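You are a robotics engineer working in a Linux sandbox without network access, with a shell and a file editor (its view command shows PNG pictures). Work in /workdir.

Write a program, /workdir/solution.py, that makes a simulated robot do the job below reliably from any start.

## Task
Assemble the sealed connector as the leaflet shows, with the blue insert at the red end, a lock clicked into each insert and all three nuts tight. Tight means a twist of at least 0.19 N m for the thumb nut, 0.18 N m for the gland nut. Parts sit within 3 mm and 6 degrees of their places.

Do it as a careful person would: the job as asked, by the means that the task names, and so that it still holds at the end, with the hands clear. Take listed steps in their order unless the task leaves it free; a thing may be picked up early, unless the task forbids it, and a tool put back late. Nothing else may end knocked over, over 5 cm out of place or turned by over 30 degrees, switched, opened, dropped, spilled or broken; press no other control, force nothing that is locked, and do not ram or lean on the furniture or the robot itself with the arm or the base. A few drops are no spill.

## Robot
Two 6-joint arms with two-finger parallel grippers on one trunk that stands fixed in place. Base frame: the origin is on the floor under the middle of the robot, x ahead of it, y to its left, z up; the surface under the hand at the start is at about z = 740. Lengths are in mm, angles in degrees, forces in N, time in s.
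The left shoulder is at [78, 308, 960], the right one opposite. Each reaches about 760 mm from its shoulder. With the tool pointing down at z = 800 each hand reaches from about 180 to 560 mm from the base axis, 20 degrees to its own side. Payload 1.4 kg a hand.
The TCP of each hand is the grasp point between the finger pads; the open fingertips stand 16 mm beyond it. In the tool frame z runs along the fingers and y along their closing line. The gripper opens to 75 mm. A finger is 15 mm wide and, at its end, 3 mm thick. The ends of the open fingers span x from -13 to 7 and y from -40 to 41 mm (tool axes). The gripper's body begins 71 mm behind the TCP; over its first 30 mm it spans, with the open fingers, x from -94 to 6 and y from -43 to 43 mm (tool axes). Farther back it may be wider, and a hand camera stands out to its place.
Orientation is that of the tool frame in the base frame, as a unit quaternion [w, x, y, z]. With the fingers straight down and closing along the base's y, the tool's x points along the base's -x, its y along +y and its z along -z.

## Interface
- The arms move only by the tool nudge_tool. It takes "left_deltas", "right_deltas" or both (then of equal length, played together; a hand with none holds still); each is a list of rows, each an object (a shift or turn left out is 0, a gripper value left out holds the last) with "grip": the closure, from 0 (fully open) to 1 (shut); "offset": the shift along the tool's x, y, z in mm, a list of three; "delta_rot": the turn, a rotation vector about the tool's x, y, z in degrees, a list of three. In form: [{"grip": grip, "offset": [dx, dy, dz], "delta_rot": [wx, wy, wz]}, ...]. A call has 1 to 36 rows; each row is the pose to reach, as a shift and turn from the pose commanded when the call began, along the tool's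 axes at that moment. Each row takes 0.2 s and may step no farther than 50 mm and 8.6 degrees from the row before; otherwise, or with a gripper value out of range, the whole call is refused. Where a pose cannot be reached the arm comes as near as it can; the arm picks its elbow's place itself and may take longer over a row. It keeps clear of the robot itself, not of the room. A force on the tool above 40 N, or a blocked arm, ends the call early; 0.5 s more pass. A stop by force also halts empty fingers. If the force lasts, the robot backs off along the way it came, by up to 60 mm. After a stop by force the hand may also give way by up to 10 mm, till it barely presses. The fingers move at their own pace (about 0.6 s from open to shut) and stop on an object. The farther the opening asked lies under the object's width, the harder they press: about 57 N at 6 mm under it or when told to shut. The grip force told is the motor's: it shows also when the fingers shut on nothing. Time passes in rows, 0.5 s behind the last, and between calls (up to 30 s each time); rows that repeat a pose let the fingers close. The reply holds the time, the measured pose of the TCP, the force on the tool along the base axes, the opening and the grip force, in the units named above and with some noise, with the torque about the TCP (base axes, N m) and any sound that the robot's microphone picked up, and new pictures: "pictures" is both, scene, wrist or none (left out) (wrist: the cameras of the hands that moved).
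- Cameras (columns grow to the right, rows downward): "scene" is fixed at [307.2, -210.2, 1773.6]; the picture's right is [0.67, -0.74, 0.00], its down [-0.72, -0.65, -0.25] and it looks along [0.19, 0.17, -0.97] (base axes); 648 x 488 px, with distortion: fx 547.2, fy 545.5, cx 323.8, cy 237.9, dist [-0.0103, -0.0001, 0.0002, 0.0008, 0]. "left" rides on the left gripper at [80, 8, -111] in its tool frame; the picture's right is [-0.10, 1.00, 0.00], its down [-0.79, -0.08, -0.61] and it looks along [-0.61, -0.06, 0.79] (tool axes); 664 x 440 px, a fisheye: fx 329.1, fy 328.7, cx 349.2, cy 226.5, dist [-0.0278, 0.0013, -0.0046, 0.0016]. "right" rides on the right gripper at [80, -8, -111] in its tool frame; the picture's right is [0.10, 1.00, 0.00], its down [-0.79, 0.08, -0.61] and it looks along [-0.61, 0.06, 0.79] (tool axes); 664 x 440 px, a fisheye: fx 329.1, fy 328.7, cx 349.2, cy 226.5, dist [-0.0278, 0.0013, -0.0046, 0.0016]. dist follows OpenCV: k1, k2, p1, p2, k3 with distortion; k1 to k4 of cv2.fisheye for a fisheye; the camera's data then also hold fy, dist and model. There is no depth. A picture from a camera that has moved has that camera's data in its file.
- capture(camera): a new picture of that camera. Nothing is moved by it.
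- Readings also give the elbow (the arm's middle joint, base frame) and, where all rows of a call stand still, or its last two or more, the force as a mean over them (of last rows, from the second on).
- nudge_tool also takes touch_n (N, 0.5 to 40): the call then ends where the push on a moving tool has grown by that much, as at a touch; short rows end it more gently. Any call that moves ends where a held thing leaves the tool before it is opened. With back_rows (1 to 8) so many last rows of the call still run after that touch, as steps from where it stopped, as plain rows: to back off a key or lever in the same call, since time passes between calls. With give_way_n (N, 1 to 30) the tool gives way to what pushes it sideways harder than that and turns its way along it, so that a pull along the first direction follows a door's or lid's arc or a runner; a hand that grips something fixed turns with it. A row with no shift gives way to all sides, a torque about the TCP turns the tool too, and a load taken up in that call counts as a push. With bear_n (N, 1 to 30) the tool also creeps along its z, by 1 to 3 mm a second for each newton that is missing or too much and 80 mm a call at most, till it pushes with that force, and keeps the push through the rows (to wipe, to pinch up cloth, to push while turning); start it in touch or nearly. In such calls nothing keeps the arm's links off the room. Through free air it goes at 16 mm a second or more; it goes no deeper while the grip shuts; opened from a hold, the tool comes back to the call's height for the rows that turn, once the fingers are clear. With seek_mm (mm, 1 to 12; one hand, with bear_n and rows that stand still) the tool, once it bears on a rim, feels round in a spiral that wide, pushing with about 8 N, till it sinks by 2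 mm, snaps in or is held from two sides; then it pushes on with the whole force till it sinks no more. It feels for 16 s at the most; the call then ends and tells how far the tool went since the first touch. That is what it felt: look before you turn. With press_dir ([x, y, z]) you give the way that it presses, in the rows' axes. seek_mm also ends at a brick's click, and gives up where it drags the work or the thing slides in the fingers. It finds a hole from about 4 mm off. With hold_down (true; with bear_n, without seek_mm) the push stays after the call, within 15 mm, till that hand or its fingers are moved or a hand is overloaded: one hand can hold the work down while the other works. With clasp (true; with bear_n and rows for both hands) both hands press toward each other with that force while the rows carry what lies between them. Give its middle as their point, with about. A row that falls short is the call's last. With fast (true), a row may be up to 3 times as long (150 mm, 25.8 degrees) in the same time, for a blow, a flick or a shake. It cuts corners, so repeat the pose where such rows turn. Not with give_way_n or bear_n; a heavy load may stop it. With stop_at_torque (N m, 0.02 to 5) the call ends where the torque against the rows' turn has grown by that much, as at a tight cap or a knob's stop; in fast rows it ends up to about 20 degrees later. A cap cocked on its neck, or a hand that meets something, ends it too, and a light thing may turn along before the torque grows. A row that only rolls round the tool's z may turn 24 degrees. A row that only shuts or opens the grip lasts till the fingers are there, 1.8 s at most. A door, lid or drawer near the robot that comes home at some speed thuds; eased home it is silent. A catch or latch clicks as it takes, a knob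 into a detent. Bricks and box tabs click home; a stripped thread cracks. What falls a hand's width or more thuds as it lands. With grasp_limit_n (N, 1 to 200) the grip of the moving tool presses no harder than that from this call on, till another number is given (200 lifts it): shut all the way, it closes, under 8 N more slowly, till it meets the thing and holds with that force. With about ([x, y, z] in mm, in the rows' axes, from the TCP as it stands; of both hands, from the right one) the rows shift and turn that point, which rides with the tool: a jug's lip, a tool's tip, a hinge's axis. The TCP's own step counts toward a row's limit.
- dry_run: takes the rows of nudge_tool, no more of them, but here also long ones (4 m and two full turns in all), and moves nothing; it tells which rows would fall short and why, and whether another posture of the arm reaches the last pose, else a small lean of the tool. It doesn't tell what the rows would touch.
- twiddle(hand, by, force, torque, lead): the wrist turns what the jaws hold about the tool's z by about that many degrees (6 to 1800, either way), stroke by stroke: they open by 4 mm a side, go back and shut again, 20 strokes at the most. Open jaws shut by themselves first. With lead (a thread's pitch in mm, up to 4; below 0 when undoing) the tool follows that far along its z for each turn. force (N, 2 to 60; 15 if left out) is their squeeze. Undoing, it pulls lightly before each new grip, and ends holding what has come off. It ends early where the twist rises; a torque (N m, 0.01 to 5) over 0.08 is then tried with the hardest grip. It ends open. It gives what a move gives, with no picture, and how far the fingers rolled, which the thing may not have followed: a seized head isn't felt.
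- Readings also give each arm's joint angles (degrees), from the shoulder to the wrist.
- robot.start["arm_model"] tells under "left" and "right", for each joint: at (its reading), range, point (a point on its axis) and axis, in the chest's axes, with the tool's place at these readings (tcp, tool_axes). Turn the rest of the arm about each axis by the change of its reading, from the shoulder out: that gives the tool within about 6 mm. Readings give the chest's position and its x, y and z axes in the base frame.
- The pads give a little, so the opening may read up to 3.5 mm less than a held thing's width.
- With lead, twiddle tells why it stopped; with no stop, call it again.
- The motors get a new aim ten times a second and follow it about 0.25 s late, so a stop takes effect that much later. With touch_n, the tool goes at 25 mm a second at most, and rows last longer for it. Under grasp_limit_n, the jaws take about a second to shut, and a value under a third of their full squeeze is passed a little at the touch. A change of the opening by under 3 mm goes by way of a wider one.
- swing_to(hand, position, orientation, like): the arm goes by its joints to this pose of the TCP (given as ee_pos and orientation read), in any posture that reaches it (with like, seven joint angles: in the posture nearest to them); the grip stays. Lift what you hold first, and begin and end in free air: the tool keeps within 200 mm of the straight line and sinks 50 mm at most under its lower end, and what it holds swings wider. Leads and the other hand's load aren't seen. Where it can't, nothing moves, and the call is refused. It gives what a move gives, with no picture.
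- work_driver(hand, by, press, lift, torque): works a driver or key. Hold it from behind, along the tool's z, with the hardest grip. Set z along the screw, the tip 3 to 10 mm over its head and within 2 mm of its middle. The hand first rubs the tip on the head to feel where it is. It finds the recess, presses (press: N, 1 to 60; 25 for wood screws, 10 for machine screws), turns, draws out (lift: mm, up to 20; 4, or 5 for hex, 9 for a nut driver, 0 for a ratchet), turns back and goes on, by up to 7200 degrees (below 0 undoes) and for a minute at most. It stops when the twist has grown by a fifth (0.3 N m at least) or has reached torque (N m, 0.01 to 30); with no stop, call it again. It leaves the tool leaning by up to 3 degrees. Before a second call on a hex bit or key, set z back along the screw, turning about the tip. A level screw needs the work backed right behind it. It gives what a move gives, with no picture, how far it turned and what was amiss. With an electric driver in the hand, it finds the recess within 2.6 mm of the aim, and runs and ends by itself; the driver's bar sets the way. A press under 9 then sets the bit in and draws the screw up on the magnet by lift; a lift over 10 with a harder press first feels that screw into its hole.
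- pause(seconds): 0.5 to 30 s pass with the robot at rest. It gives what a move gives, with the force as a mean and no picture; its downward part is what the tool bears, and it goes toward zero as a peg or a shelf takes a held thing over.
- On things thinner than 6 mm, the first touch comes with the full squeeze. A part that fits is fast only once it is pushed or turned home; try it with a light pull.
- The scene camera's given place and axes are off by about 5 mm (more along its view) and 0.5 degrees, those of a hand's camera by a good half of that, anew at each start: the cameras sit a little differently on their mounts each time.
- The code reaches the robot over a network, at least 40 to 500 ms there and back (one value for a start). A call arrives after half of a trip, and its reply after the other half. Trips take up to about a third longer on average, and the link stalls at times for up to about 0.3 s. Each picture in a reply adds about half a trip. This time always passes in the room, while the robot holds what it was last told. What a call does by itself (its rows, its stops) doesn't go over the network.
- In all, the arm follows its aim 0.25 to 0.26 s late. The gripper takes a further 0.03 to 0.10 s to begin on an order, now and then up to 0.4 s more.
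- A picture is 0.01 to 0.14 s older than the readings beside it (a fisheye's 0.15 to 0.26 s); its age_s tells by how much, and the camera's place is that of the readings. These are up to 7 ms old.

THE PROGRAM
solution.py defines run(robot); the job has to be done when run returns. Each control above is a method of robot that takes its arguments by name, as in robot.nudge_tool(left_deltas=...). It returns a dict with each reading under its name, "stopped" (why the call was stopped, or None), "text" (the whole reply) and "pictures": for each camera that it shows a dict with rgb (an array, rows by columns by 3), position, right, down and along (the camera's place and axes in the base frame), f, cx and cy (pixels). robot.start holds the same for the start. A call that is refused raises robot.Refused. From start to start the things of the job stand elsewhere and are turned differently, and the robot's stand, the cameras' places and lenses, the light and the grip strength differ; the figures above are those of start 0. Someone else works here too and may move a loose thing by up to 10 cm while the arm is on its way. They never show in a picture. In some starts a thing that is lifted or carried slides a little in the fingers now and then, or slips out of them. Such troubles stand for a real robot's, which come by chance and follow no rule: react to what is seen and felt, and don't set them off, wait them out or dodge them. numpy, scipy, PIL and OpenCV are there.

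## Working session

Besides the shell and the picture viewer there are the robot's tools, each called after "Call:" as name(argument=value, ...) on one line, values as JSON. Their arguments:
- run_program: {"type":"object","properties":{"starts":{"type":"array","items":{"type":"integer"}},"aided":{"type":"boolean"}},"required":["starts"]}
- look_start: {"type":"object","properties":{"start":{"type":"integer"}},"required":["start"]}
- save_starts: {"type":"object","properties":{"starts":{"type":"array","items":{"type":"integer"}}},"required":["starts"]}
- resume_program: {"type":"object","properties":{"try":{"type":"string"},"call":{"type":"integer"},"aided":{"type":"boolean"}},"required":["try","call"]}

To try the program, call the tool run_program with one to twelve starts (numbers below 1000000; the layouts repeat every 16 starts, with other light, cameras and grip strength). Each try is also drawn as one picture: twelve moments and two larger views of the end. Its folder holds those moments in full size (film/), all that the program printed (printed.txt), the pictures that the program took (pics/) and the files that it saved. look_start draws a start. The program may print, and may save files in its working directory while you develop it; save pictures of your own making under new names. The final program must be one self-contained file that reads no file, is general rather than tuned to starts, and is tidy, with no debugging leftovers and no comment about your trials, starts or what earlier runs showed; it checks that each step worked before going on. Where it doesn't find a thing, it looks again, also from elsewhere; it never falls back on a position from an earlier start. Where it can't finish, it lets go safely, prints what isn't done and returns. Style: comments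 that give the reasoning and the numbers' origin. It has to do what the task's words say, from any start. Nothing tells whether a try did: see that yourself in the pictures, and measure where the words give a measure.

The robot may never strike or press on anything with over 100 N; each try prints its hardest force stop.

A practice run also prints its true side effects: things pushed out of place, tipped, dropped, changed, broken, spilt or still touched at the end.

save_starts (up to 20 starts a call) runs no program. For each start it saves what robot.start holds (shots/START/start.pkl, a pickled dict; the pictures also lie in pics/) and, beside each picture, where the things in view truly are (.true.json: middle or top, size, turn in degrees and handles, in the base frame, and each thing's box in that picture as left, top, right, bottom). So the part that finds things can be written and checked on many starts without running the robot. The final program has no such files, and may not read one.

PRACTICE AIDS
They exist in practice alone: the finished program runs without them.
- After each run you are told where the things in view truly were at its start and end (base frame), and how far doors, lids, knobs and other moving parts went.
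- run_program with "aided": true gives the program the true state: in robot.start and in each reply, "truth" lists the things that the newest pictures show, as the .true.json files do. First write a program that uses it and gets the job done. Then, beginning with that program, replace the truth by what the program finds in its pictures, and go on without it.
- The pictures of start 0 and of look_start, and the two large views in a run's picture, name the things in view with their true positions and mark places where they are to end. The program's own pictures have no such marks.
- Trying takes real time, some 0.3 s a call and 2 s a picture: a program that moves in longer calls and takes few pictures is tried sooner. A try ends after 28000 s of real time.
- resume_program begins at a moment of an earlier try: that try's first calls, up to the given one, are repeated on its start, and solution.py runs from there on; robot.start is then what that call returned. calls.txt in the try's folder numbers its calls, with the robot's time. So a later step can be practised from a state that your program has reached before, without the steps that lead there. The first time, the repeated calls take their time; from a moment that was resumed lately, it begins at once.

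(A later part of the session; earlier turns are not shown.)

```bash
cd /workdir; wc -l src/*.py solution.py; diff -q solution.py /tmp/solution_034.py; cat src/k_job.py
```

```text
   115 src/a_geom.py
   175 src/b_arm.py
   127 src/c_model.py
   100 src/d_parts.py
   276 src/e_view.py
    85 src/f_calib.py
   246 src/g_find.py
   142 src/h_plan.py
   156 src/i_look.py
   278 src/j_carry.py
   418 src/k_job.py
    48 src/z_dbg.py
  2094 solution.py
  4260 total


# ---------------------------------------------------------------- fitting
# The arms are good to about 1 mm, but inserts and locks have 0.3 mm of play. So they go in as a
# person would put them in blind: one corner first, slid into the hole's corner, then set upright.
# half: half widths of the body; nose: length of the narrower tip; depth: how far it goes in;
# tilt and margin: lean, and distance from the walls at first, along x and y; dip: first depth.
Entry = collections.namedtuple("Entry", "half nose depth tilt margin dip")
INSERT_ENTRY = Entry((9.42, 14.89), 2.6, 20.0, (16, 12), (2.0, 2.0), 4.0)
LOCK_ENTRY = Entry((2.4, 9.7), 2.0, 10.5, (18, 12), (1.6, 2.0), 2.5)
PUSH, HARD_PUSH = 15.0, 28.0   # N: a lock mostly takes at 5 N; calls stop at 40
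# start: height of a nut's foot over its seat where its thread takes; firm: the twist to read, in N m.
# A thumb nut's twist rises by 0.01 N m a degree. The gland nut's rises to 0.22, and then it is home.
# The readings err by up to 0.15 N m, hence the margins over the 0.19 and 0.18 that are asked for.
Thread = collections.namedtuple("Thread", "start pitch firm")
THREADS = {THUMB_NUT: Thread(6.0, 1.0, 0.35), GLAND_NUT: Thread(5.0, 1.5, 0.48)}
STROKE = 156.0   # degrees of a stroke: the wrist rolls 236 in all, the rest is for tightening


def cornered(entry, side, beyond, z, lean_x=1.0, lean_y=1.0):
    """A plug's pose from its hole's rim, with its leading corner beyond the hole's by that much."""
    corner = np.multiply(side, entry.half)
    return (shift(*corner + np.multiply(side, beyond), z) @ turn(-side[1] * entry.tilt[1] * lean_y, 0, 0)
            @ turn(0, side[0] * entry.tilt[0] * lean_x, 0) @ shift(*-corner, -entry.nose))


def settle(arm, T, **options):
    """Friction leaves each joint short; coming to T always from the same side makes that repeat."""
    q, run_up = arm.joints(T)[0], np.array([1, -1, -1, 1, 1.2, 1.5])
    arm.aim, start = arm.reading, arm.place_of(q + run_up)
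    arm.follow(arm.arc(arm.pose, start, 15) + [start, arm.place_of(q + run_up / 2), T, T], **options)


class Job(Carrier):
    proud = 0.0   # how far the nut that was put on last still stands over its seat

    def assemble(self):
        """Returns what is left undone."""
        tasks = [("find the parts", self.survey)]
        for kind, seat in STEPS:
            if kind is GASKET:
                tasks.append(("click the locks home", self.latch))
            tasks.append((f"fit the {kind.name}", functools.partial(self.fit, kind, seat)))
            if kind in THREADS:
                tasks.append((f"tighten the {kind.name}", functools.partial(self.screw, kind, seat)))
        while tasks and self.persist(*tasks[0], 8, self.recover):
            del tasks[0]
        self.persist("set down what is held", self.free_hand, 3)
        self.persist("let go", lambda: self.hold and self.release(HOVER), 2)
        for arm in self.arms:
            self.persist(f"withdraw the {arm.side} arm", functools.partial(self.park, arm), 2)
        return [name for name, _ in tasks]

    def persist(self, name, task, attempts, recover=None):
        for attempt in range(attempts):
            try:
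                if attempt and recover and self.main:
                    recover()
                log('TASK', name, attempt)  # DBG
                task()
                return True
            except (Setback, ValueError, self.arms[0].robot.Refused) as trouble:
                print(f"{name}: {trouble}")
                log('SETBACK', name, trouble, traceback.format_exc() if not isinstance(trouble, Setback) else '')  # DBG
                snapshot(self)  # DBG
        return False

    def recover(self):
        if self.hold and self.hold.part.kind.name in (SHELL.name, HOOD.name):   # too large to look past
            self.free_hand()
        for view in self.look(self.hold.arm if self.hold else self.main, self.shell.pose[:3, 3], 250):
            self.confirm(self.shell, view)
        self.free_hand()

    def astray(self, kind, seat):
        """The parts that an earlier attempt has left over a seat."""
        return [part for part in self.parts
                if part.kind is kind and norm((part.pose - self.shell.pose @ seat)[:2, 3]) < 12]

    def fit(self, kind, seat):
        loose, plug = THREADS[kind].start if kind in THREADS else 0, kind in dict(PLUGS)
        part, views = next((part for part in self.astray(kind, seat) if not part.doubted), None), []
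        if part:   # it gets a second look before it is taken out again
            part.doubted = True
        else:
            self.fetch(kind, seat)
            part = self.hold.part
            (self.plug if plug else self.thread)(seat)
            part.pose, part.doubted = self.hold.place, False
            views = [self.release(90 if kind in dict(COVERS) else 35)]
        proud = self.inspect(views, kind, seat, loose)
        if plug and proud > 1.5:
            proud = self.inspect([self.press(kind, seat)], kind, seat)
        if proud > loose + 2.5:
            part.pose = self.shell.pose @ raised(seat, proud)
            raise Setback(f"the {kind.name} stands {proud:.0f} mm too high")
        if kind is THUMB_NUT and proud < -2:   # only so does it slide down the thread, rim first
            part.pose = self.shell.pose @ seat @ kind.rests[1]
            raise Setback(f"the {kind.name} is upside down")
        self.parts.remove(part)
        self.proud = loose
        if not loose:
            self.join(kind, seat)

    def latch(self):
        """While fewer locks have been heard to take than there are, each in turn is pressed."""
        seats = [seat for kind, seat in PLUGS if kind is LOCK]
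        for seat in seats + seats[::-1]:
            if sum(arm.clicks for arm in self.arms) >= len(seats):
                return
            self.see_shell(self.press(LOCK, seat))
        print("Not every lock was heard to click, but each has twice been pressed home.")

    def join(self, kind, seat):
        whole = self.shell.kind = copy.copy(self.shell.kind)
        whole.shape, whole.tint, whole.holds = whole.shape + kind.shape.at(seat), MIXED, SHELL.holds[:3]

    def fetch(self, kind, seat):
        """Take a part so that it can go to its seat; one that lies badly is first set down elsewhere."""
        for detours in range(10):
            astray = self.astray(kind, seat)
            if not astray:   # with loose parts on it, the shell is moved only if there is no other way
                self.bring_shell(12 * (kind in (HOOD, THUMB_NUT, GLAND_NUT)))
            if not any(part.kind is kind for part in self.parts):
                self.parts.append(self.hunt(kind))
            ways = {part: self.picks(part) for part in astray or self.parts if part.kind is kind}
            moves = {part: self.fitting(kind, seat, picks) for part, picks in ways.items()}
            part = min(ways, key=lambda one: (moves[one].cost, ways[one][0][0] if ways[one] else math.inf))
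            picks, move = ways[part], moves[part]
            if move.cost > 20 and not astray and self.hardship(part) > self.hardship(part, self.shell) + 15:
                self.stage(self.shell, self.parts)   # the connector keeps the hand from the part
                continue
            detour = self.staging(part, picks) if move.cost > 8 else move
            direct = move.cost <= detour.cost + 8 + 3 * detours
            if self.pick(part, move if direct else detour):
                if direct:   # the part is alike after that turn, so count it as lying the seat's way round
                    spin = heading(self.shell.pose) - heading(move.goal)
                    self.hold.pose = self.hold.pose @ turn(0, 0, spin)
                    return
                self.put(detour.goal)
        raise Setback(f"no good grip on the {kind.name} was found")

    def fitting(self, kind, seat, picks):
        """The cheapest way straight to the seat. Plugs want an upright hand across their length."""
        shell, plug = self.shell, kind in dict(PLUGS)

        def surcharge(grip, goal):
            if min(self.leeway(goal @ grip.pose, width) for width in (grip.width + 2, grip.opening)) < 0.3:
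                return math.inf
            return (max(0, grip.pitch - (10 if plug else 25)) / 4) ** 2 + 40 * plug * grip.rank

        poses = [shell.pose @ seat @ turn(0, 0, yaw) for yaw in kind.turns]
        goals = {arm: [(4 * (arm is not self.main), pose) for pose in poses] for arm in self.arms}
        return cheapest(picks, goals, surcharge)

    def leeway(self, T, opening, load=np.zeros((0, 3))):
        """How far the hand at T keeps from the connector, whose studs could pass between its points."""
        T = inv(self.shell.pose) @ T
        studs = apply(inv(T), [(x, 0, STUD_TOP) for x in STUDS])
        return min(self.shell.kind.shape.distance(apply(T, np.vstack([hand_skin(opening), load]))).min(),
                   (fingers(opening) + PALM + CAMERA).distance(studs).min() - 5)

    def see_shell(self, view, others=Shape(), added=Shape()):
        level = on_table(*self.shell.pose[:2, 3], heading(self.shell.pose))
        fits = []
        for slide in (4, 9):   # it slides on the table when a plug is pushed into a corner
            fits.append(locate(view, self.shell.kind.shape + added, level,
                               [slide, slide, 2.5, 0.7, 0.7, slide / 2], others=others))
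            log('SHELL', round(fits[-1].score, 2), fits[-1].seen, untwist(inv(self.shell.pose) @ fits[-1].pose).round(1), self.shell.pose[:2, 3].round(), round(heading(self.shell.pose)))  # DBG
            if fits[-1].score > 0.65:   # a fit that is one wall off can reach 0.6
                break
        best = max(fits, key=lambda fit: fit.score)
        if best.score < 0.5:
            raise Setback("the shell is not where it was")
        self.shell.pose = best.pose

    def measure(self):
        """Part and shell in one picture: the arm's errors drop out of the way from one to the other."""
        view = self.hold.arm.picture()
        self.watch(view)
        self.see_shell(view, self.load(self.hold.arm).at(view.hand))

    def inspect(self, views, kind, seat, likely=0.0):
        """How far a part stands over its seat. Where the pictures given leave doubt, more are taken."""
        shell, spread = self.shell, [0.3, 0.3, 3, 0.7, 0.7, 0.5]
        more = (view for yaw in (50, -50)
                for view in self.look(self.main, (shell.pose @ seat)[:3, 3], 200, yaw))
        for view in itertools.chain(views, more):
            with contextlib.suppress(Setback):
                # The part may hide the shell, so both are first fitted as one.
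                self.see_shell(view, added=kind.shape.at(raised(seat, likely)))
                fit = max((Fit([view], kind.shape, shell.pose @ raised(seat, height), spread,
                               axes=shell.pose[:3, :3], others=shell.shape, windows=(3.5, 2.5, 2, 1.5))
                           for height in range(0, 18, 3)), key=lambda fit: fit.score)
                log('INSPECT', kind.name, round(fit.score, 2), fit.seen, untwist(inv(shell.pose @ seat) @ fit.pose).round(1), truth(view, Part(kind, fit.pose)))  # DBG
                if fit.score > 0.5:
                    return (inv(shell.pose @ seat) @ fit.pose)[2, 3]
        raise Setback(f"the {kind.name} is not at its seat")

    def plug(self, seat):
        hold, arm, kind = self.hold, self.hold.arm, self.hold.part.kind
        entry = LOCK_ENTRY if kind is LOCK else INSERT_ENTRY
        rim, inside, body = raised(seat, entry.depth), -np.array(entry.margin), kind.shape.skin(4)

        def tool(side, *how):
            return hold.tool(self.shell.pose @ rim @ cornered(entry, side, *how))

        def place():
            """Of the plug's tip, from the middle of the hole's rim."""
            return (inv(self.shell.pose @ rim) @ hold.place)[:3, 3]

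        def awkward(side):
            T = tool(side, inside, -entry.dip)
            home = apply(inv(self.shell.pose), self.home)[:2]   # the shell is dragged toward the corner
            leeway = self.leeway(T, arm.opening + 1, apply(hold.pose, body[body[:, 2] > 12]))
            return strain(arm, T, 25) - side @ home / 20 + 99 * (leeway < 1)

        def enter(side, dip):
            """Dip the corner, slide it into the hole's, and stand up about one wall, then the other."""
            # The aim goes 7 to 9 mm beyond the walls, which takes the 2 to 3 N that friction eats.
            shares = (0.8, 0.6, 0.4, 0.2, 0, -0.15, -0.15)
            moves = ([tool(side, inside, z) for z in np.linspace(4, -dip, 5)[1:]]
                     + [tool(side, inside + (7 - inside) * min(1, i / 7), -dip) for i in range(1, 9)],
                     [tool(side, (9 - 2 * k, 7), k - dip - 1, k, 1) for k in shares[:-1]],
                     [tool(side, (7 + 2 * k, 9 - 2 * k), k - dip - 2, -0.1, k) for k in shares])
            if not all(map(arm.follow, moves)):
                return False
            before = self.shell.pose
            self.shell.pose = before @ shift(*place()[:2], 0)   # the shell has slid along
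            arm.follow([tool(side, (2, 2), -dip - 2, 0, 0)] + [tool(side, (0, 0), -dip - 3, 0, 0)] * 2)
            log('ENTER', side, [round(awkward(s), 1) for s in sides], dip, round(place()[2] + entry.nose, 1), (inv(before) @ self.shell.pose)[:2, 3].round(1), arm.force.round(1))  # DBG
            if place()[2] + entry.nose < -dip - 1:
                return True
            self.shell.pose = between(before, self.shell.pose, 0.25)   # or the plug has, over the rim
            return False

        sides = sorted(np.array([(1, 1), (1, -1), (-1, 1), (-1, -1)]), key=awkward)
        best, other = sides[0], sides[1 if awkward(sides[1]) < 20 else 0]
        self.travel(arm, tool(best, inside, 18))
        for side, deeper in zip((best, best, other, best, other, best), itertools.cycle((0, 1.5, 2.5))):
            arm.line(tool(side, inside, 14), look=True)
            self.measure()
            settle(arm, tool(side, inside, 5), look=True)
            self.measure()
            settle(arm, tool(side, inside, 4))
            dip, clicks = entry.dip + deeper, arm.clicks
            if enter(side, dip):
                T, sink = tool(side, (0, 0), -dip - 3, 0, 0), max(0, entry.depth - entry.nose - dip - 7)
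                arm.follow([raised(T, -z) for z in np.linspace(0, sink, 4)[1:]])
                sink = bear(arm, T, PUSH, sink, sink + 20)
                if kind is LOCK and arm.clicks <= clicks:
                    bear(arm, T, HARD_PUSH - 5, sink, sink + 6)
                log('PUSHED', round(place()[2] + entry.depth, 1), arm.force.round(1), [a.clicks for a in self.arms])  # DBG
                if kind is not LOCK or arm.clicks > clicks or place()[2] > -entry.depth - 7:
                    return   # a lock that sinks too far without a click has missed its slot
            arm.line(raised(arm.pose, 16 - place()[2]), pace=5)
        raise Setback(f"the {kind.name} does not go in")

    def press(self, kind, seat):
        """Push a plug home with the shut fingertips. Returns a picture."""
        arm, top = self.main, self.shell.pose @ raised(seat, kind.size[2] + 16)
        yaws = range(0, 360, 90 if kind is LOCK else 180)   # lengthwise the tips would enter an insert's slot
        T = min((top @ frame(downward(yaw)) @ shift(-PAD[0], 0, 0) for yaw in yaws),
                key=lambda T: strain(arm, T, 40) + 99 * (self.leeway(raised(T, 8), 0) < 4))
        self.travel(arm, raised(T, 25), opening=0)
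        arm.line(raised(T, 15), pace=5)
        bear(arm, raised(T, 15), HARD_PUSH, most=36)
        log('PRESSED', untwist(inv(T) @ arm.pose).round(1), arm.force.round(1), [a.clicks for a in self.arms])  # DBG
        arm.follow([raised(T, 5), raised(T, 15)])
        arm.line(raised(T, 30), opening=50, rest=2, look=True)
        return arm.picture()

    def thread(self, seat):
        """Lower the held part over the studs or the hood's neck, where it has about 1 mm of play."""
        hold, arm, kind = self.hold, self.hold.arm, self.hold.part.kind
        top = COVERS[1][1][2, 3] + HOOD.size[2] if kind is GLAND_NUT else STUD_TOP
        end = seat[2, 3] - 3 + (THREADS[kind].start if kind in THREADS else 0)

        def tool(z, y=0):
            return hold.tool(self.shell.pose @ shift(seat[0, 3], y, z))

        def place():
            return (inv(self.shell.pose) @ hold.place)[:3, 3] - [seat[0, 3], 0, 0]

        def sight():
            if kind is HOOD:   # it hides the shell under it, so look from either side and take the mean
                seen = []
                for y in [y for y in (65, -65) if arm.slack(tool(top + 20, y)) > 2] or [0]:
                    self.travel(arm, tool(top + 20, y), look=True)
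                    self.measure()
                    seen.append(self.shell.pose)
                self.shell.pose = between(seen[0], seen[-1], 0.5)
                self.travel(arm, tool(top + 20))
                settle(arm, tool(top + 4))
            else:
                self.travel(arm, tool(top + 18), look=True)
                self.measure()
                settle(arm, tool(top + 4), look=True)
                self.measure()

        for attempt in range(8):
            sight()
            # What looking leaves of the errors repeats, so later attempts go round the place seen.
            aside = rot(0, 0, 137.5 * attempt) @ [1.2 * (attempt > 1), 0, 0]
            self.shell.pose = self.shell.pose @ shift(*aside)
            for _ in range(3):
                settle(arm, tool(top + 4))
                if norm(place()[:2]) < 0.7:
                    break
            aim = top + 4
            while aim > end and (place()[2] < aim + 2.3 or arm.force[2] < 2):
                step = min(aim - end, 12 if end + 12 < aim < 58 else 3)   # the studs thicken at about 67
                aim -= step
                arm.follow([tool(aim + step / 2), tool(aim), tool(aim)])
                log('DOWN', round(aim, 1), place().round(1), arm.force.round(1))  # DBG
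            if hold.firm and place()[2] > end + 5.5:
                arm.seek(7 if attempt % 2 else 4)
                log('SEEK', attempt, place().round(1), arm.force.round(1))  # DBG
            if hold.firm and place()[2] < end + 5.5:
                self.shell.pose = self.shell.pose @ shift(*place()[:2], 0)   # it slides along
                return
            arm.line(raised(arm.pose, top + 20 - place()[2]), pace=8)
            if not hold.firm:
                break
        raise Setback(f"the {kind.name} does not go down")

    def screw(self, kind, seat):
        """Turn a nut down stroke by stroke and tighten it.

        The hand bears on the nut meanwhile, so that the table's friction holds the connector still.
        """
        arm, opening, thread = self.main, kind.size[0] + 14, THREADS[kind]

        def upright(shell, yaw):
            return shell @ raised(seat, self.proud + kind.floor + 17) @ frame(downward(yaw))

        def follow_shell():
            self.see_shell(arm.picture(), added=kind.shape.at(raised(seat, self.proud)))

        first = min(range(0, 360, 2),   # a stroke begins near one end of the wrist's roll
                    key=lambda yaw: abs(arm.joints(upright(self.shell.pose, yaw))[0][5] + 100))
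        # What calibration leaves of the arm's errors changes with the roll, so look at three rolls.
        seen = []
        for share in (1, 0.5, 0):
            T = raised(upright(self.shell.pose, first - STROKE * share), 14)
            if seen:
                arm.aim = arm.reading
                arm.follow(arm.arc(arm.pose, T), look=True)
            else:
                self.travel(arm, T, opening=opening, look=True)
            follow_shell()
            seen.append(self.shell.pose @ seat)
        drift = np.polyfit((1, 0.5, 0), [untwist(inv(seen[-1]) @ pose) for pose in seen], 2)

        def tool(share):
            error = seat @ twist([share * share, share, 0] @ drift) @ inv(seat)
            return upright(self.shell.pose @ error, first - STROKE * share)

        def turned():
            angle = first - heading(inv(self.shell.pose) @ arm.pose @ frame(downward(0).T))
            return ((angle + 60) % 360 - 60) / STROKE

        arm.line(tool(0), pace=7)
        sink, tight = 0.0, False
        for _ in range(round(1.5 * 360 * thread.start / thread.pitch / STROKE)):
            arm.line(tool(0), opening=opening)
            arm.follow([tool(0)], opening=0)
            if abs(arm.opening - kind.size[0] + 1.5) > 3.5:
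                arm.stay(1, opening=opening)
                raise Setback(f"the fingers did not close on the {kind.name}")
            sink = max(0, sink - 2)
            arm.follow([raised(tool(0), -sink * share) for share in (0.5, 1, 1)])
            sink = bear(arm, tool(0), 13, sink)
            rows = 36 if self.proud < thread.pitch else 20   # slowly near the end: a stop takes effect late
            stroke = [raised(tool(share), -sink - 0.5 * share) for share in np.arange(1, rows + 1) / rows]
            free = arm.send(stroke, stop_at_torque=0.15)
            log('STROKE', round(self.proud, 1), sink, round(turned(), 2), arm.force.round(1), arm.torque, arm.opening)  # DBG
            tight = not free and self.tighten(tool, turned(), sink, thread.firm)
            share = turned()
            arm.follow([arm.pose, tool(share)])
            arm.follow([tool(share)], opening=opening)
            self.proud = max(0, self.proud - thread.pitch * share * STROKE / 360)
            arm.send([tool(back) for back in np.linspace(share, 0, 12)[1:]] + [tool(0)], fast=True, look=True)
            if tight:
                break
            follow_shell()
        if not tight or self.inspect([arm.picture()], kind, seat, self.proud) > 2:
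            raise Setback(f"the {kind.name} does not get tight at its seat")
        self.join(kind, seat)

    def tighten(self, tool, share, sink, firm):
        """On from the first resistance in small steps, bearing down harder, till the twist is firm.

        As a second proof the nut has to go on by 26 degrees, unless it is plainly home before.
        """
        arm, twists = self.main, [0.0]
        arm.follow([raised(tool(share), -sink)] * 2)
        sink = bear(arm, tool(share), 25, sink, 24)
        for angle in range(2, 90, 2):
            T = tool(share + angle / STROKE)
            if arm.slack(T) < 1 or not arm.follow([raised(T, -sink)] * 2):
                break
            twists.append(arm.torque)
            if twists[-1] > 0.55 or angle >= 26 and min(twists[-2:]) > firm:
                log('TIGHTEN', round(share, 2), angle, arm.force.round(1), twists[1:])  # DBG
                return True
        log('TIGHTEN no', round(share, 2), arm.force.round(1), twists[1:])  # DBG
        return False


def run(robot):
    robot = Spy(robot)  # DBG
    undone = Job(robot).assemble()
    if undone:
        print("Not done: " + "; ".join(undone))
    else:
        print("The connector is assembled and its nuts are tight.")
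    log('END', undone)  # DBG
```

```bash
cd /workdir; cat src/j_carry.py
```

```text
# ---------------------------------------------------------------- picking and placing
# With the tool upright an arm reaches 470 mm from its first axis; some of that is kept in hand.
NEAREST, HANDY, FARTHEST = 280.0, 420.0, 450.0
FOREMOST = STAND[0] + 140   # the camera stands out by 94 mm, and farther when the hand leans
GANGWAY = 10.0   # least room round a part that is set down
BERTH = 32.0   # more between a nut and the shell, for the finished connector reaches up to the palm


def berth(a, b):
    return BERTH * any(one.name == SHELL.name and other in dict(NUTS) for one, other in ((a, b), (b, a)))


def bear(arm, T, force, sink=0.0, most=20.0):
    """Aim ever deeper under T till the hand pushes with that force. Returns how deep."""
    while arm.force[2] < force and sink < most:
        sink += 3 if force > 8 else 1.5
        if not arm.follow([raised(T, -sink)] * 2):
            break
    return sink


def scattered(spots, costs):
    """The indices of the cheapest spots, one to a 40 mm square: the hand needs room there too."""
    order = np.argsort(costs)
    firsts = np.unique(spots[order, :2] // 40, axis=0, return_index=True)[1]
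    return order[np.sort(firsts)[:24]]


class Hold:
    """A part in a hand; pose is the part's in the tool frame."""

    def __init__(self, arm, part, grip, pose):
        self.arm, self.part, self.grip, self.pose = arm, part, grip, pose

    def tool(self, place):
        return place @ inv(self.pose)

    @property
    def place(self):
        return self.arm.pose @ self.pose

    @property
    def firm(self):
        return abs(self.arm.opening - self.grip.width + 1.5) < 3.5   # the pads give by up to 3.5 mm


class Carrier(Bench):
    """Moves parts about the table."""

    def radius(self, points, arm=None):
        return np.linalg.norm(points[..., :2] - (arm or self.main).base[:2], axis=-1)

    def ill_luck(self, T):
        """A tool pose that has failed before is tried again only if there is nothing better."""
        return 6 * sum(np.less(gap(T, failed), (15, 25)).all() for failed in self.failed)

    def remoteness(self, points):
        """By how far points miss the zone in which the main arm works freely with the tool upright."""
        radii = self.radius(points)
        return np.maximum.reduce([0 * radii, radii - HANDY, NEAREST - radii, FOREMOST - points[..., 0]])

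    def hardship(self, part, *but):
        return min((pick[0] for pick in self.picks(part, *but)), default=math.inf)

    def picks(self, part, *but):
        """All the ways to take a part, as (cost, arm, grip), cheapest first."""
        relief, picks = self.relief(part, *but), []
        for grip in grips(part):
            T = part.pose @ grip.pose
            cost = grip.rank + relief.hindrance(part, grip) + self.ill_luck(T)
            picks += [(cost + strain(arm, T, HOVER), arm, grip) for arm in self.arms]
        return sorted((pick for pick in picks if pick[0] < math.inf), key=lambda pick: pick[0])

    def sites(self, part, quarter, keep_clear):
        """For each arm, where it might set a part down in easy reach of the main arm, as (cost, pose).

        The shell may claim the place of loose parts, at the cost of moving them aside first.
        Where a part is left lying, what the next grip on it costs counts too.
        """
        kind, relief = part.kind, self.relief(part)
        anchors = [(x, 0, 0) for x in STUDS] if part is self.shell else [(0, 0, 0)]
        fixed, rooms = room((self.clutter > 0) | (room(~self.top) < 4)), []
        for other in self.things(part) + list(keep_clear):
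            free = room(heights(other.shape) > 0) - berth(kind, other.kind)
            if part is self.shell and other not in keep_clear:
                rooms.append((3 + other.kind.size.max() / 10 + self.hardship(other), free))
            else:
                fixed = np.minimum(fixed, free)
        rooms.append((math.inf, fixed))
        spots = GROUND[::5, ::5][fixed[::5, ::5] > GANGWAY]
        goals = {arm: [] for arm in self.arms}
        for rest in stances(kind, quarter):
            resting = Part(kind, raised(rest, TABLE))
            next_grips = [grip for grip in grips(resting) if raises(grip, kind, quarter)]
            for T in (turn(0, 0, yaw) @ rest for yaw in ROUND):
                tread = cells(spots[:, None] + np.unique(apply(T, kind.tread) // 5 * [5, 5, 0] + 2.5, axis=0))
                remote = self.remoteness(spots[:, None] + apply(T, anchors))
                cost = ((remote / 12) ** 2 + 99 * (remote > FARTHEST - HANDY - 5)).sum(1)
                for price, free in rooms:
                    clear = free[tread].min(1)
                    cost += np.where(clear < GANGWAY, price, np.maximum(0, 30 - clear) / 8)
                for arm in self.arms:
                    total = cost + (np.maximum(0, self.radius(spots, arm) - FARTHEST) / 40) ** 2
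                    for i in scattered(spots, total):
                        goal = shift(*spots[i]) @ T
                        ahead = self.access(Part(kind, goal), next_grips, relief) if quarter else 0
                        goals[arm] += [(total[i] + ahead, goal @ turn(0, 0, yaw))
                                       for yaw in (kind.turns if quarter else [0])]
        return {arm: sorted(goals[arm], key=lambda goal: goal[0]) for arm in self.arms}

    def access(self, part, choice, relief):
        """What the cheapest of some grips on a part costs, with either arm."""
        efforts = [min(strain(arm, part.pose @ grip.pose, HOVER) for arm in self.arms) for grip in choice]
        return min((effort + relief.hindrance(part, grip) for effort, grip in zip(efforts, choice)
                    if effort < math.inf), default=math.inf)

    def staging(self, part, picks, keep_clear=()):
        """The cheapest way to set a part down where the main arm can take it.

        The hand leans by 45 degrees either way, so one that has fallen over comes up by a quarter
        turn a move. Where it lies too badly for that, it is first laid down elsewhere.
        """
        relief, quarter = self.relief(part), quarters(part.pose)

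        def surcharge(grip, goal):
            T = goal @ grip.pose
            return relief.crowding(apply(T, grip.skin)) + self.ill_luck(T) if lands(T) else math.inf

        def best(choice, quarter):
            return cheapest(choice[:80], self.sites(part, quarter, keep_clear), surcharge)

        if not quarter:
            return best(picks, 0)
        steep = [pick for pick in picks if raises(pick[2], part.kind, quarter)]
        move = best(steep, quarter - 1)
        effort = steep[0][0] if move.cost < math.inf else math.inf
        if effort > 12:
            other = best(picks, quarter)
            if other.cost + 5 < effort:
                return other
        return move

    def pick(self, part, move):
        """Take a part. Returns False, the part's place brought up to date, if it lay elsewhere."""
        if move.cost == math.inf:
            raise Setback(f"neither hand can move the {part.kind.name}")
        arm, grip = move.arm, move.grip
        log('PICK', part.kind.name, arm.side, 'cost', round(move.cost, 1), 'pitch', grip.pitch, 'w', grip.width, 'at', part.pose[:3, 3].round(), round(lean(part.pose)), 'to', move.goal[:3, 3].round(), round(heading(move.goal)))  # DBG
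        snapshot(self)  # DBG
        self.failed.append(part.pose @ grip.pose)
        self.travel(arm, raised(part.pose @ grip.pose, HOVER), opening=grip.opening, look=True)
        before, doubted, grounded = part.pose, part.doubted, quarters(part.pose) or part.lowest < TABLE + 4
        if not self.confirm(part, arm.picture()) or np.greater(gap(before, part.pose), (10, 10)).any():
            if not doubted:   # a second miss may be down to the posture
                self.failed.pop()
            return False
        T = self.failed[-1] = part.pose @ grip.pose
        down = arm.line(raised(T, 24)) and arm.line(raised(T, 6), pace=9) and arm.line(T, pace=3, rest=1)
        if grounded and apply(T, TIPS)[:, 2].min() < part.lowest + 2:   # the tips feel for the table
            bear(arm, T, 3, most=6)
            T = raised(T, np.clip(arm.pose[2, 3] - T[2, 3], -5, 5))
        miss = untwist(inv(T) @ arm.pose)
        hold = Hold(arm, part, grip, shift(-miss[0], 0, -miss[2]) @ inv(grip.pose))
        if down and norm(miss[:3]) < 5:
            arm.stay(1, opening=0)
            arm.stay(2)
        if not hold.firm:
            arm.stay(1, opening=grip.opening)
            arm.line(raised(arm.pose, HOVER))
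            part.pose = raised(part.pose, before[2, 3] - part.pose[2, 3])   # the rest was this posture's sag
            raise Setback(f"the fingers did not close on the {part.kind.name}")
        self.failed.pop()
        self.hold = hold
        if part.kind.perch and not grounded:   # its holder stays
            self.block(part.shape, part.pose[2, 3] - TABLE)
        arm.line(raised(arm.pose, 30), pace=10, look=True)
        self.watch(arm.picture(), 0.1)
        return True

    def confirm(self, part, view):
        """Whether a close picture shows the part about where it was; if not, it is hunted for."""
        merit, pose = examine(view, part.kind, part.pose, together(self.things(part)))
        log('CONFIRM', part.kind.name, round(merit, 2), untwist(inv(part.pose) @ pose).round(1), truth(view, part))  # DBG
        there = merit > (SURE if part.doubted or part is self.shell else CLEAR)
        if there:
            part.pose, part.doubted = pose, False
        else:
            self.refuted += [copy.copy(part)] * part.doubted
            self.find_again(part)
        return there

    def watch(self, view, lead=0.3):
        """Measure how the held part sits in the fingers: it may have slid, or be gone.

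        Seen end on, a part shows its tilt poorly. So a slide counts only if it fits better by
        lead, which has to be more where the edges of the shell lie behind it.
        """
        hold = self.hold
        shape, guess, axes = hold.part.kind.shape, view.hand @ hold.pose, view.hand[:3, :3]
        still = locate(view, shape, guess, [1.2, 0.7, 1.2, 0.7, 1.2, 0.7], axes)
        slid = locate(view, shape, guess, [3, 1, 3, 1, 6, 1], axes)
        fit = slid if slid.score > still.score + lead else still
        log('HAND', round(still.score, 2), round(slid.score, 2), fit.seen, (apply(inv(view.hand) @ fit.pose, fit.pivot) - apply(hold.pose, fit.pivot)).round(1), rotvec(inv(view.hand) @ fit.pose @ inv(hold.pose)).round(1), hold.arm.opening)  # DBG
        if not hold.firm or fit.score < 0.4:
            raise Setback(f"the {hold.part.kind.name} has slipped")
        hold.pose = inv(view.hand) @ fit.pose

    def put(self, goal):
        hold, arm = self.hold, self.hold.arm
        self.failed.append(hold.tool(goal))
        self.travel(arm, hold.tool(raised(goal, 40)), look=True)
        self.watch(arm.picture())
        free = all(arm.line(hold.tool(raised(goal, z)), pace) and hold.place[2, 3] < goal[2, 3] + z + 4.5
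                   for z, pace in ((22, 9), (10, 6), (5, 3)))
        if free:   # the table's height is known to some 3 mm; the soft joints take up the rest
            arm.follow([hold.tool(raised(goal, z)) for z in (3, 1.5, 0, -1.5, -3, -3)])
            bear(arm, hold.tool(goal), 5, 3, 9)
        over = hold.place[2, 3] - goal[2, 3]
        if over > 7.5:   # a stretched arm's heights err by up to that
            if over > 12:
                self.block(hold.part.kind.shape.at(goal), over + 5)
            raise Setback(f"the place for the {hold.part.kind.name} is not free")
        hold.part.pose = shift(*(hold.place - goal)[:2, 3], 0) @ goal
        log('PUT', untwist(inv(goal) @ hold.place).round(1), arm.force.round(1))  # DBG
        self.failed.pop()
        self.confirm(hold.part, self.release(HOVER))

    def release(self, lift):
        """Take the push off first, or the hand would spring forward as it opens. Returns a picture."""
        arm, grip = self.hold.arm, self.hold.grip
        arm.follow([arm.pose] * 2)
        arm.stay(1, opening=grip.opening)
        self.hold = None
        arm.line(raised(arm.pose, lift), pace=12, look=True)
        return arm.picture()

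    def stage(self, part, keep_clear=()):
        move = self.staging(part, self.picks(part), keep_clear)
        if self.pick(part, move):
            self.put(move.goal)

    def bring_shell(self, leniency):
        """The shell goes where it stands level and the main arm can work on it with the tool upright."""
        shell = self.shell
        for _ in range(12):
            studs = apply(shell.pose, [(x, 0, 0) for x in STUDS])
            if lean(shell.pose) > 2.5 + leniency / 4:
                self.block(shell.shape, 1)
            elif self.remoteness(studs).max() < FARTHEST - HANDY + leniency:
                return
            move = self.staging(shell, self.picks(shell))
            if move.cost < math.inf:
                site = Part(SHELL, move.goal)
                free = room(heights(site.shape) > 0)
                in_the_way = [part for part in self.parts if free[heights(part.shape) > 0].min()
                              < GANGWAY + berth(SHELL, part.kind) - 2 * CELL]
                if in_the_way:
                    self.stage(min(in_the_way, key=self.hardship), [site])
                    continue
            if self.pick(shell, move):
                self.put(move.goal)
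                self.home = shell.pose[:3, 3]
        raise Setback("the shell could not be brought into reach")

    def free_hand(self):
        """After a setback: set down what is still held, or find what was dropped."""
        hold = self.hold
        if hold and not hold.firm:
            self.hold, hold.part.pose = None, hold.place
            self.find_again(hold.part)
        elif hold:
            grip = Grip(inv(hold.pose), hold.grip.width, hold.grip.pitch, 0)
            move = self.staging(hold.part, [(0, hold.arm, grip)])
            if move.cost == math.inf:
                raise Setback(f"there is no place for the {hold.part.kind.name}")
            self.put(move.goal)
```

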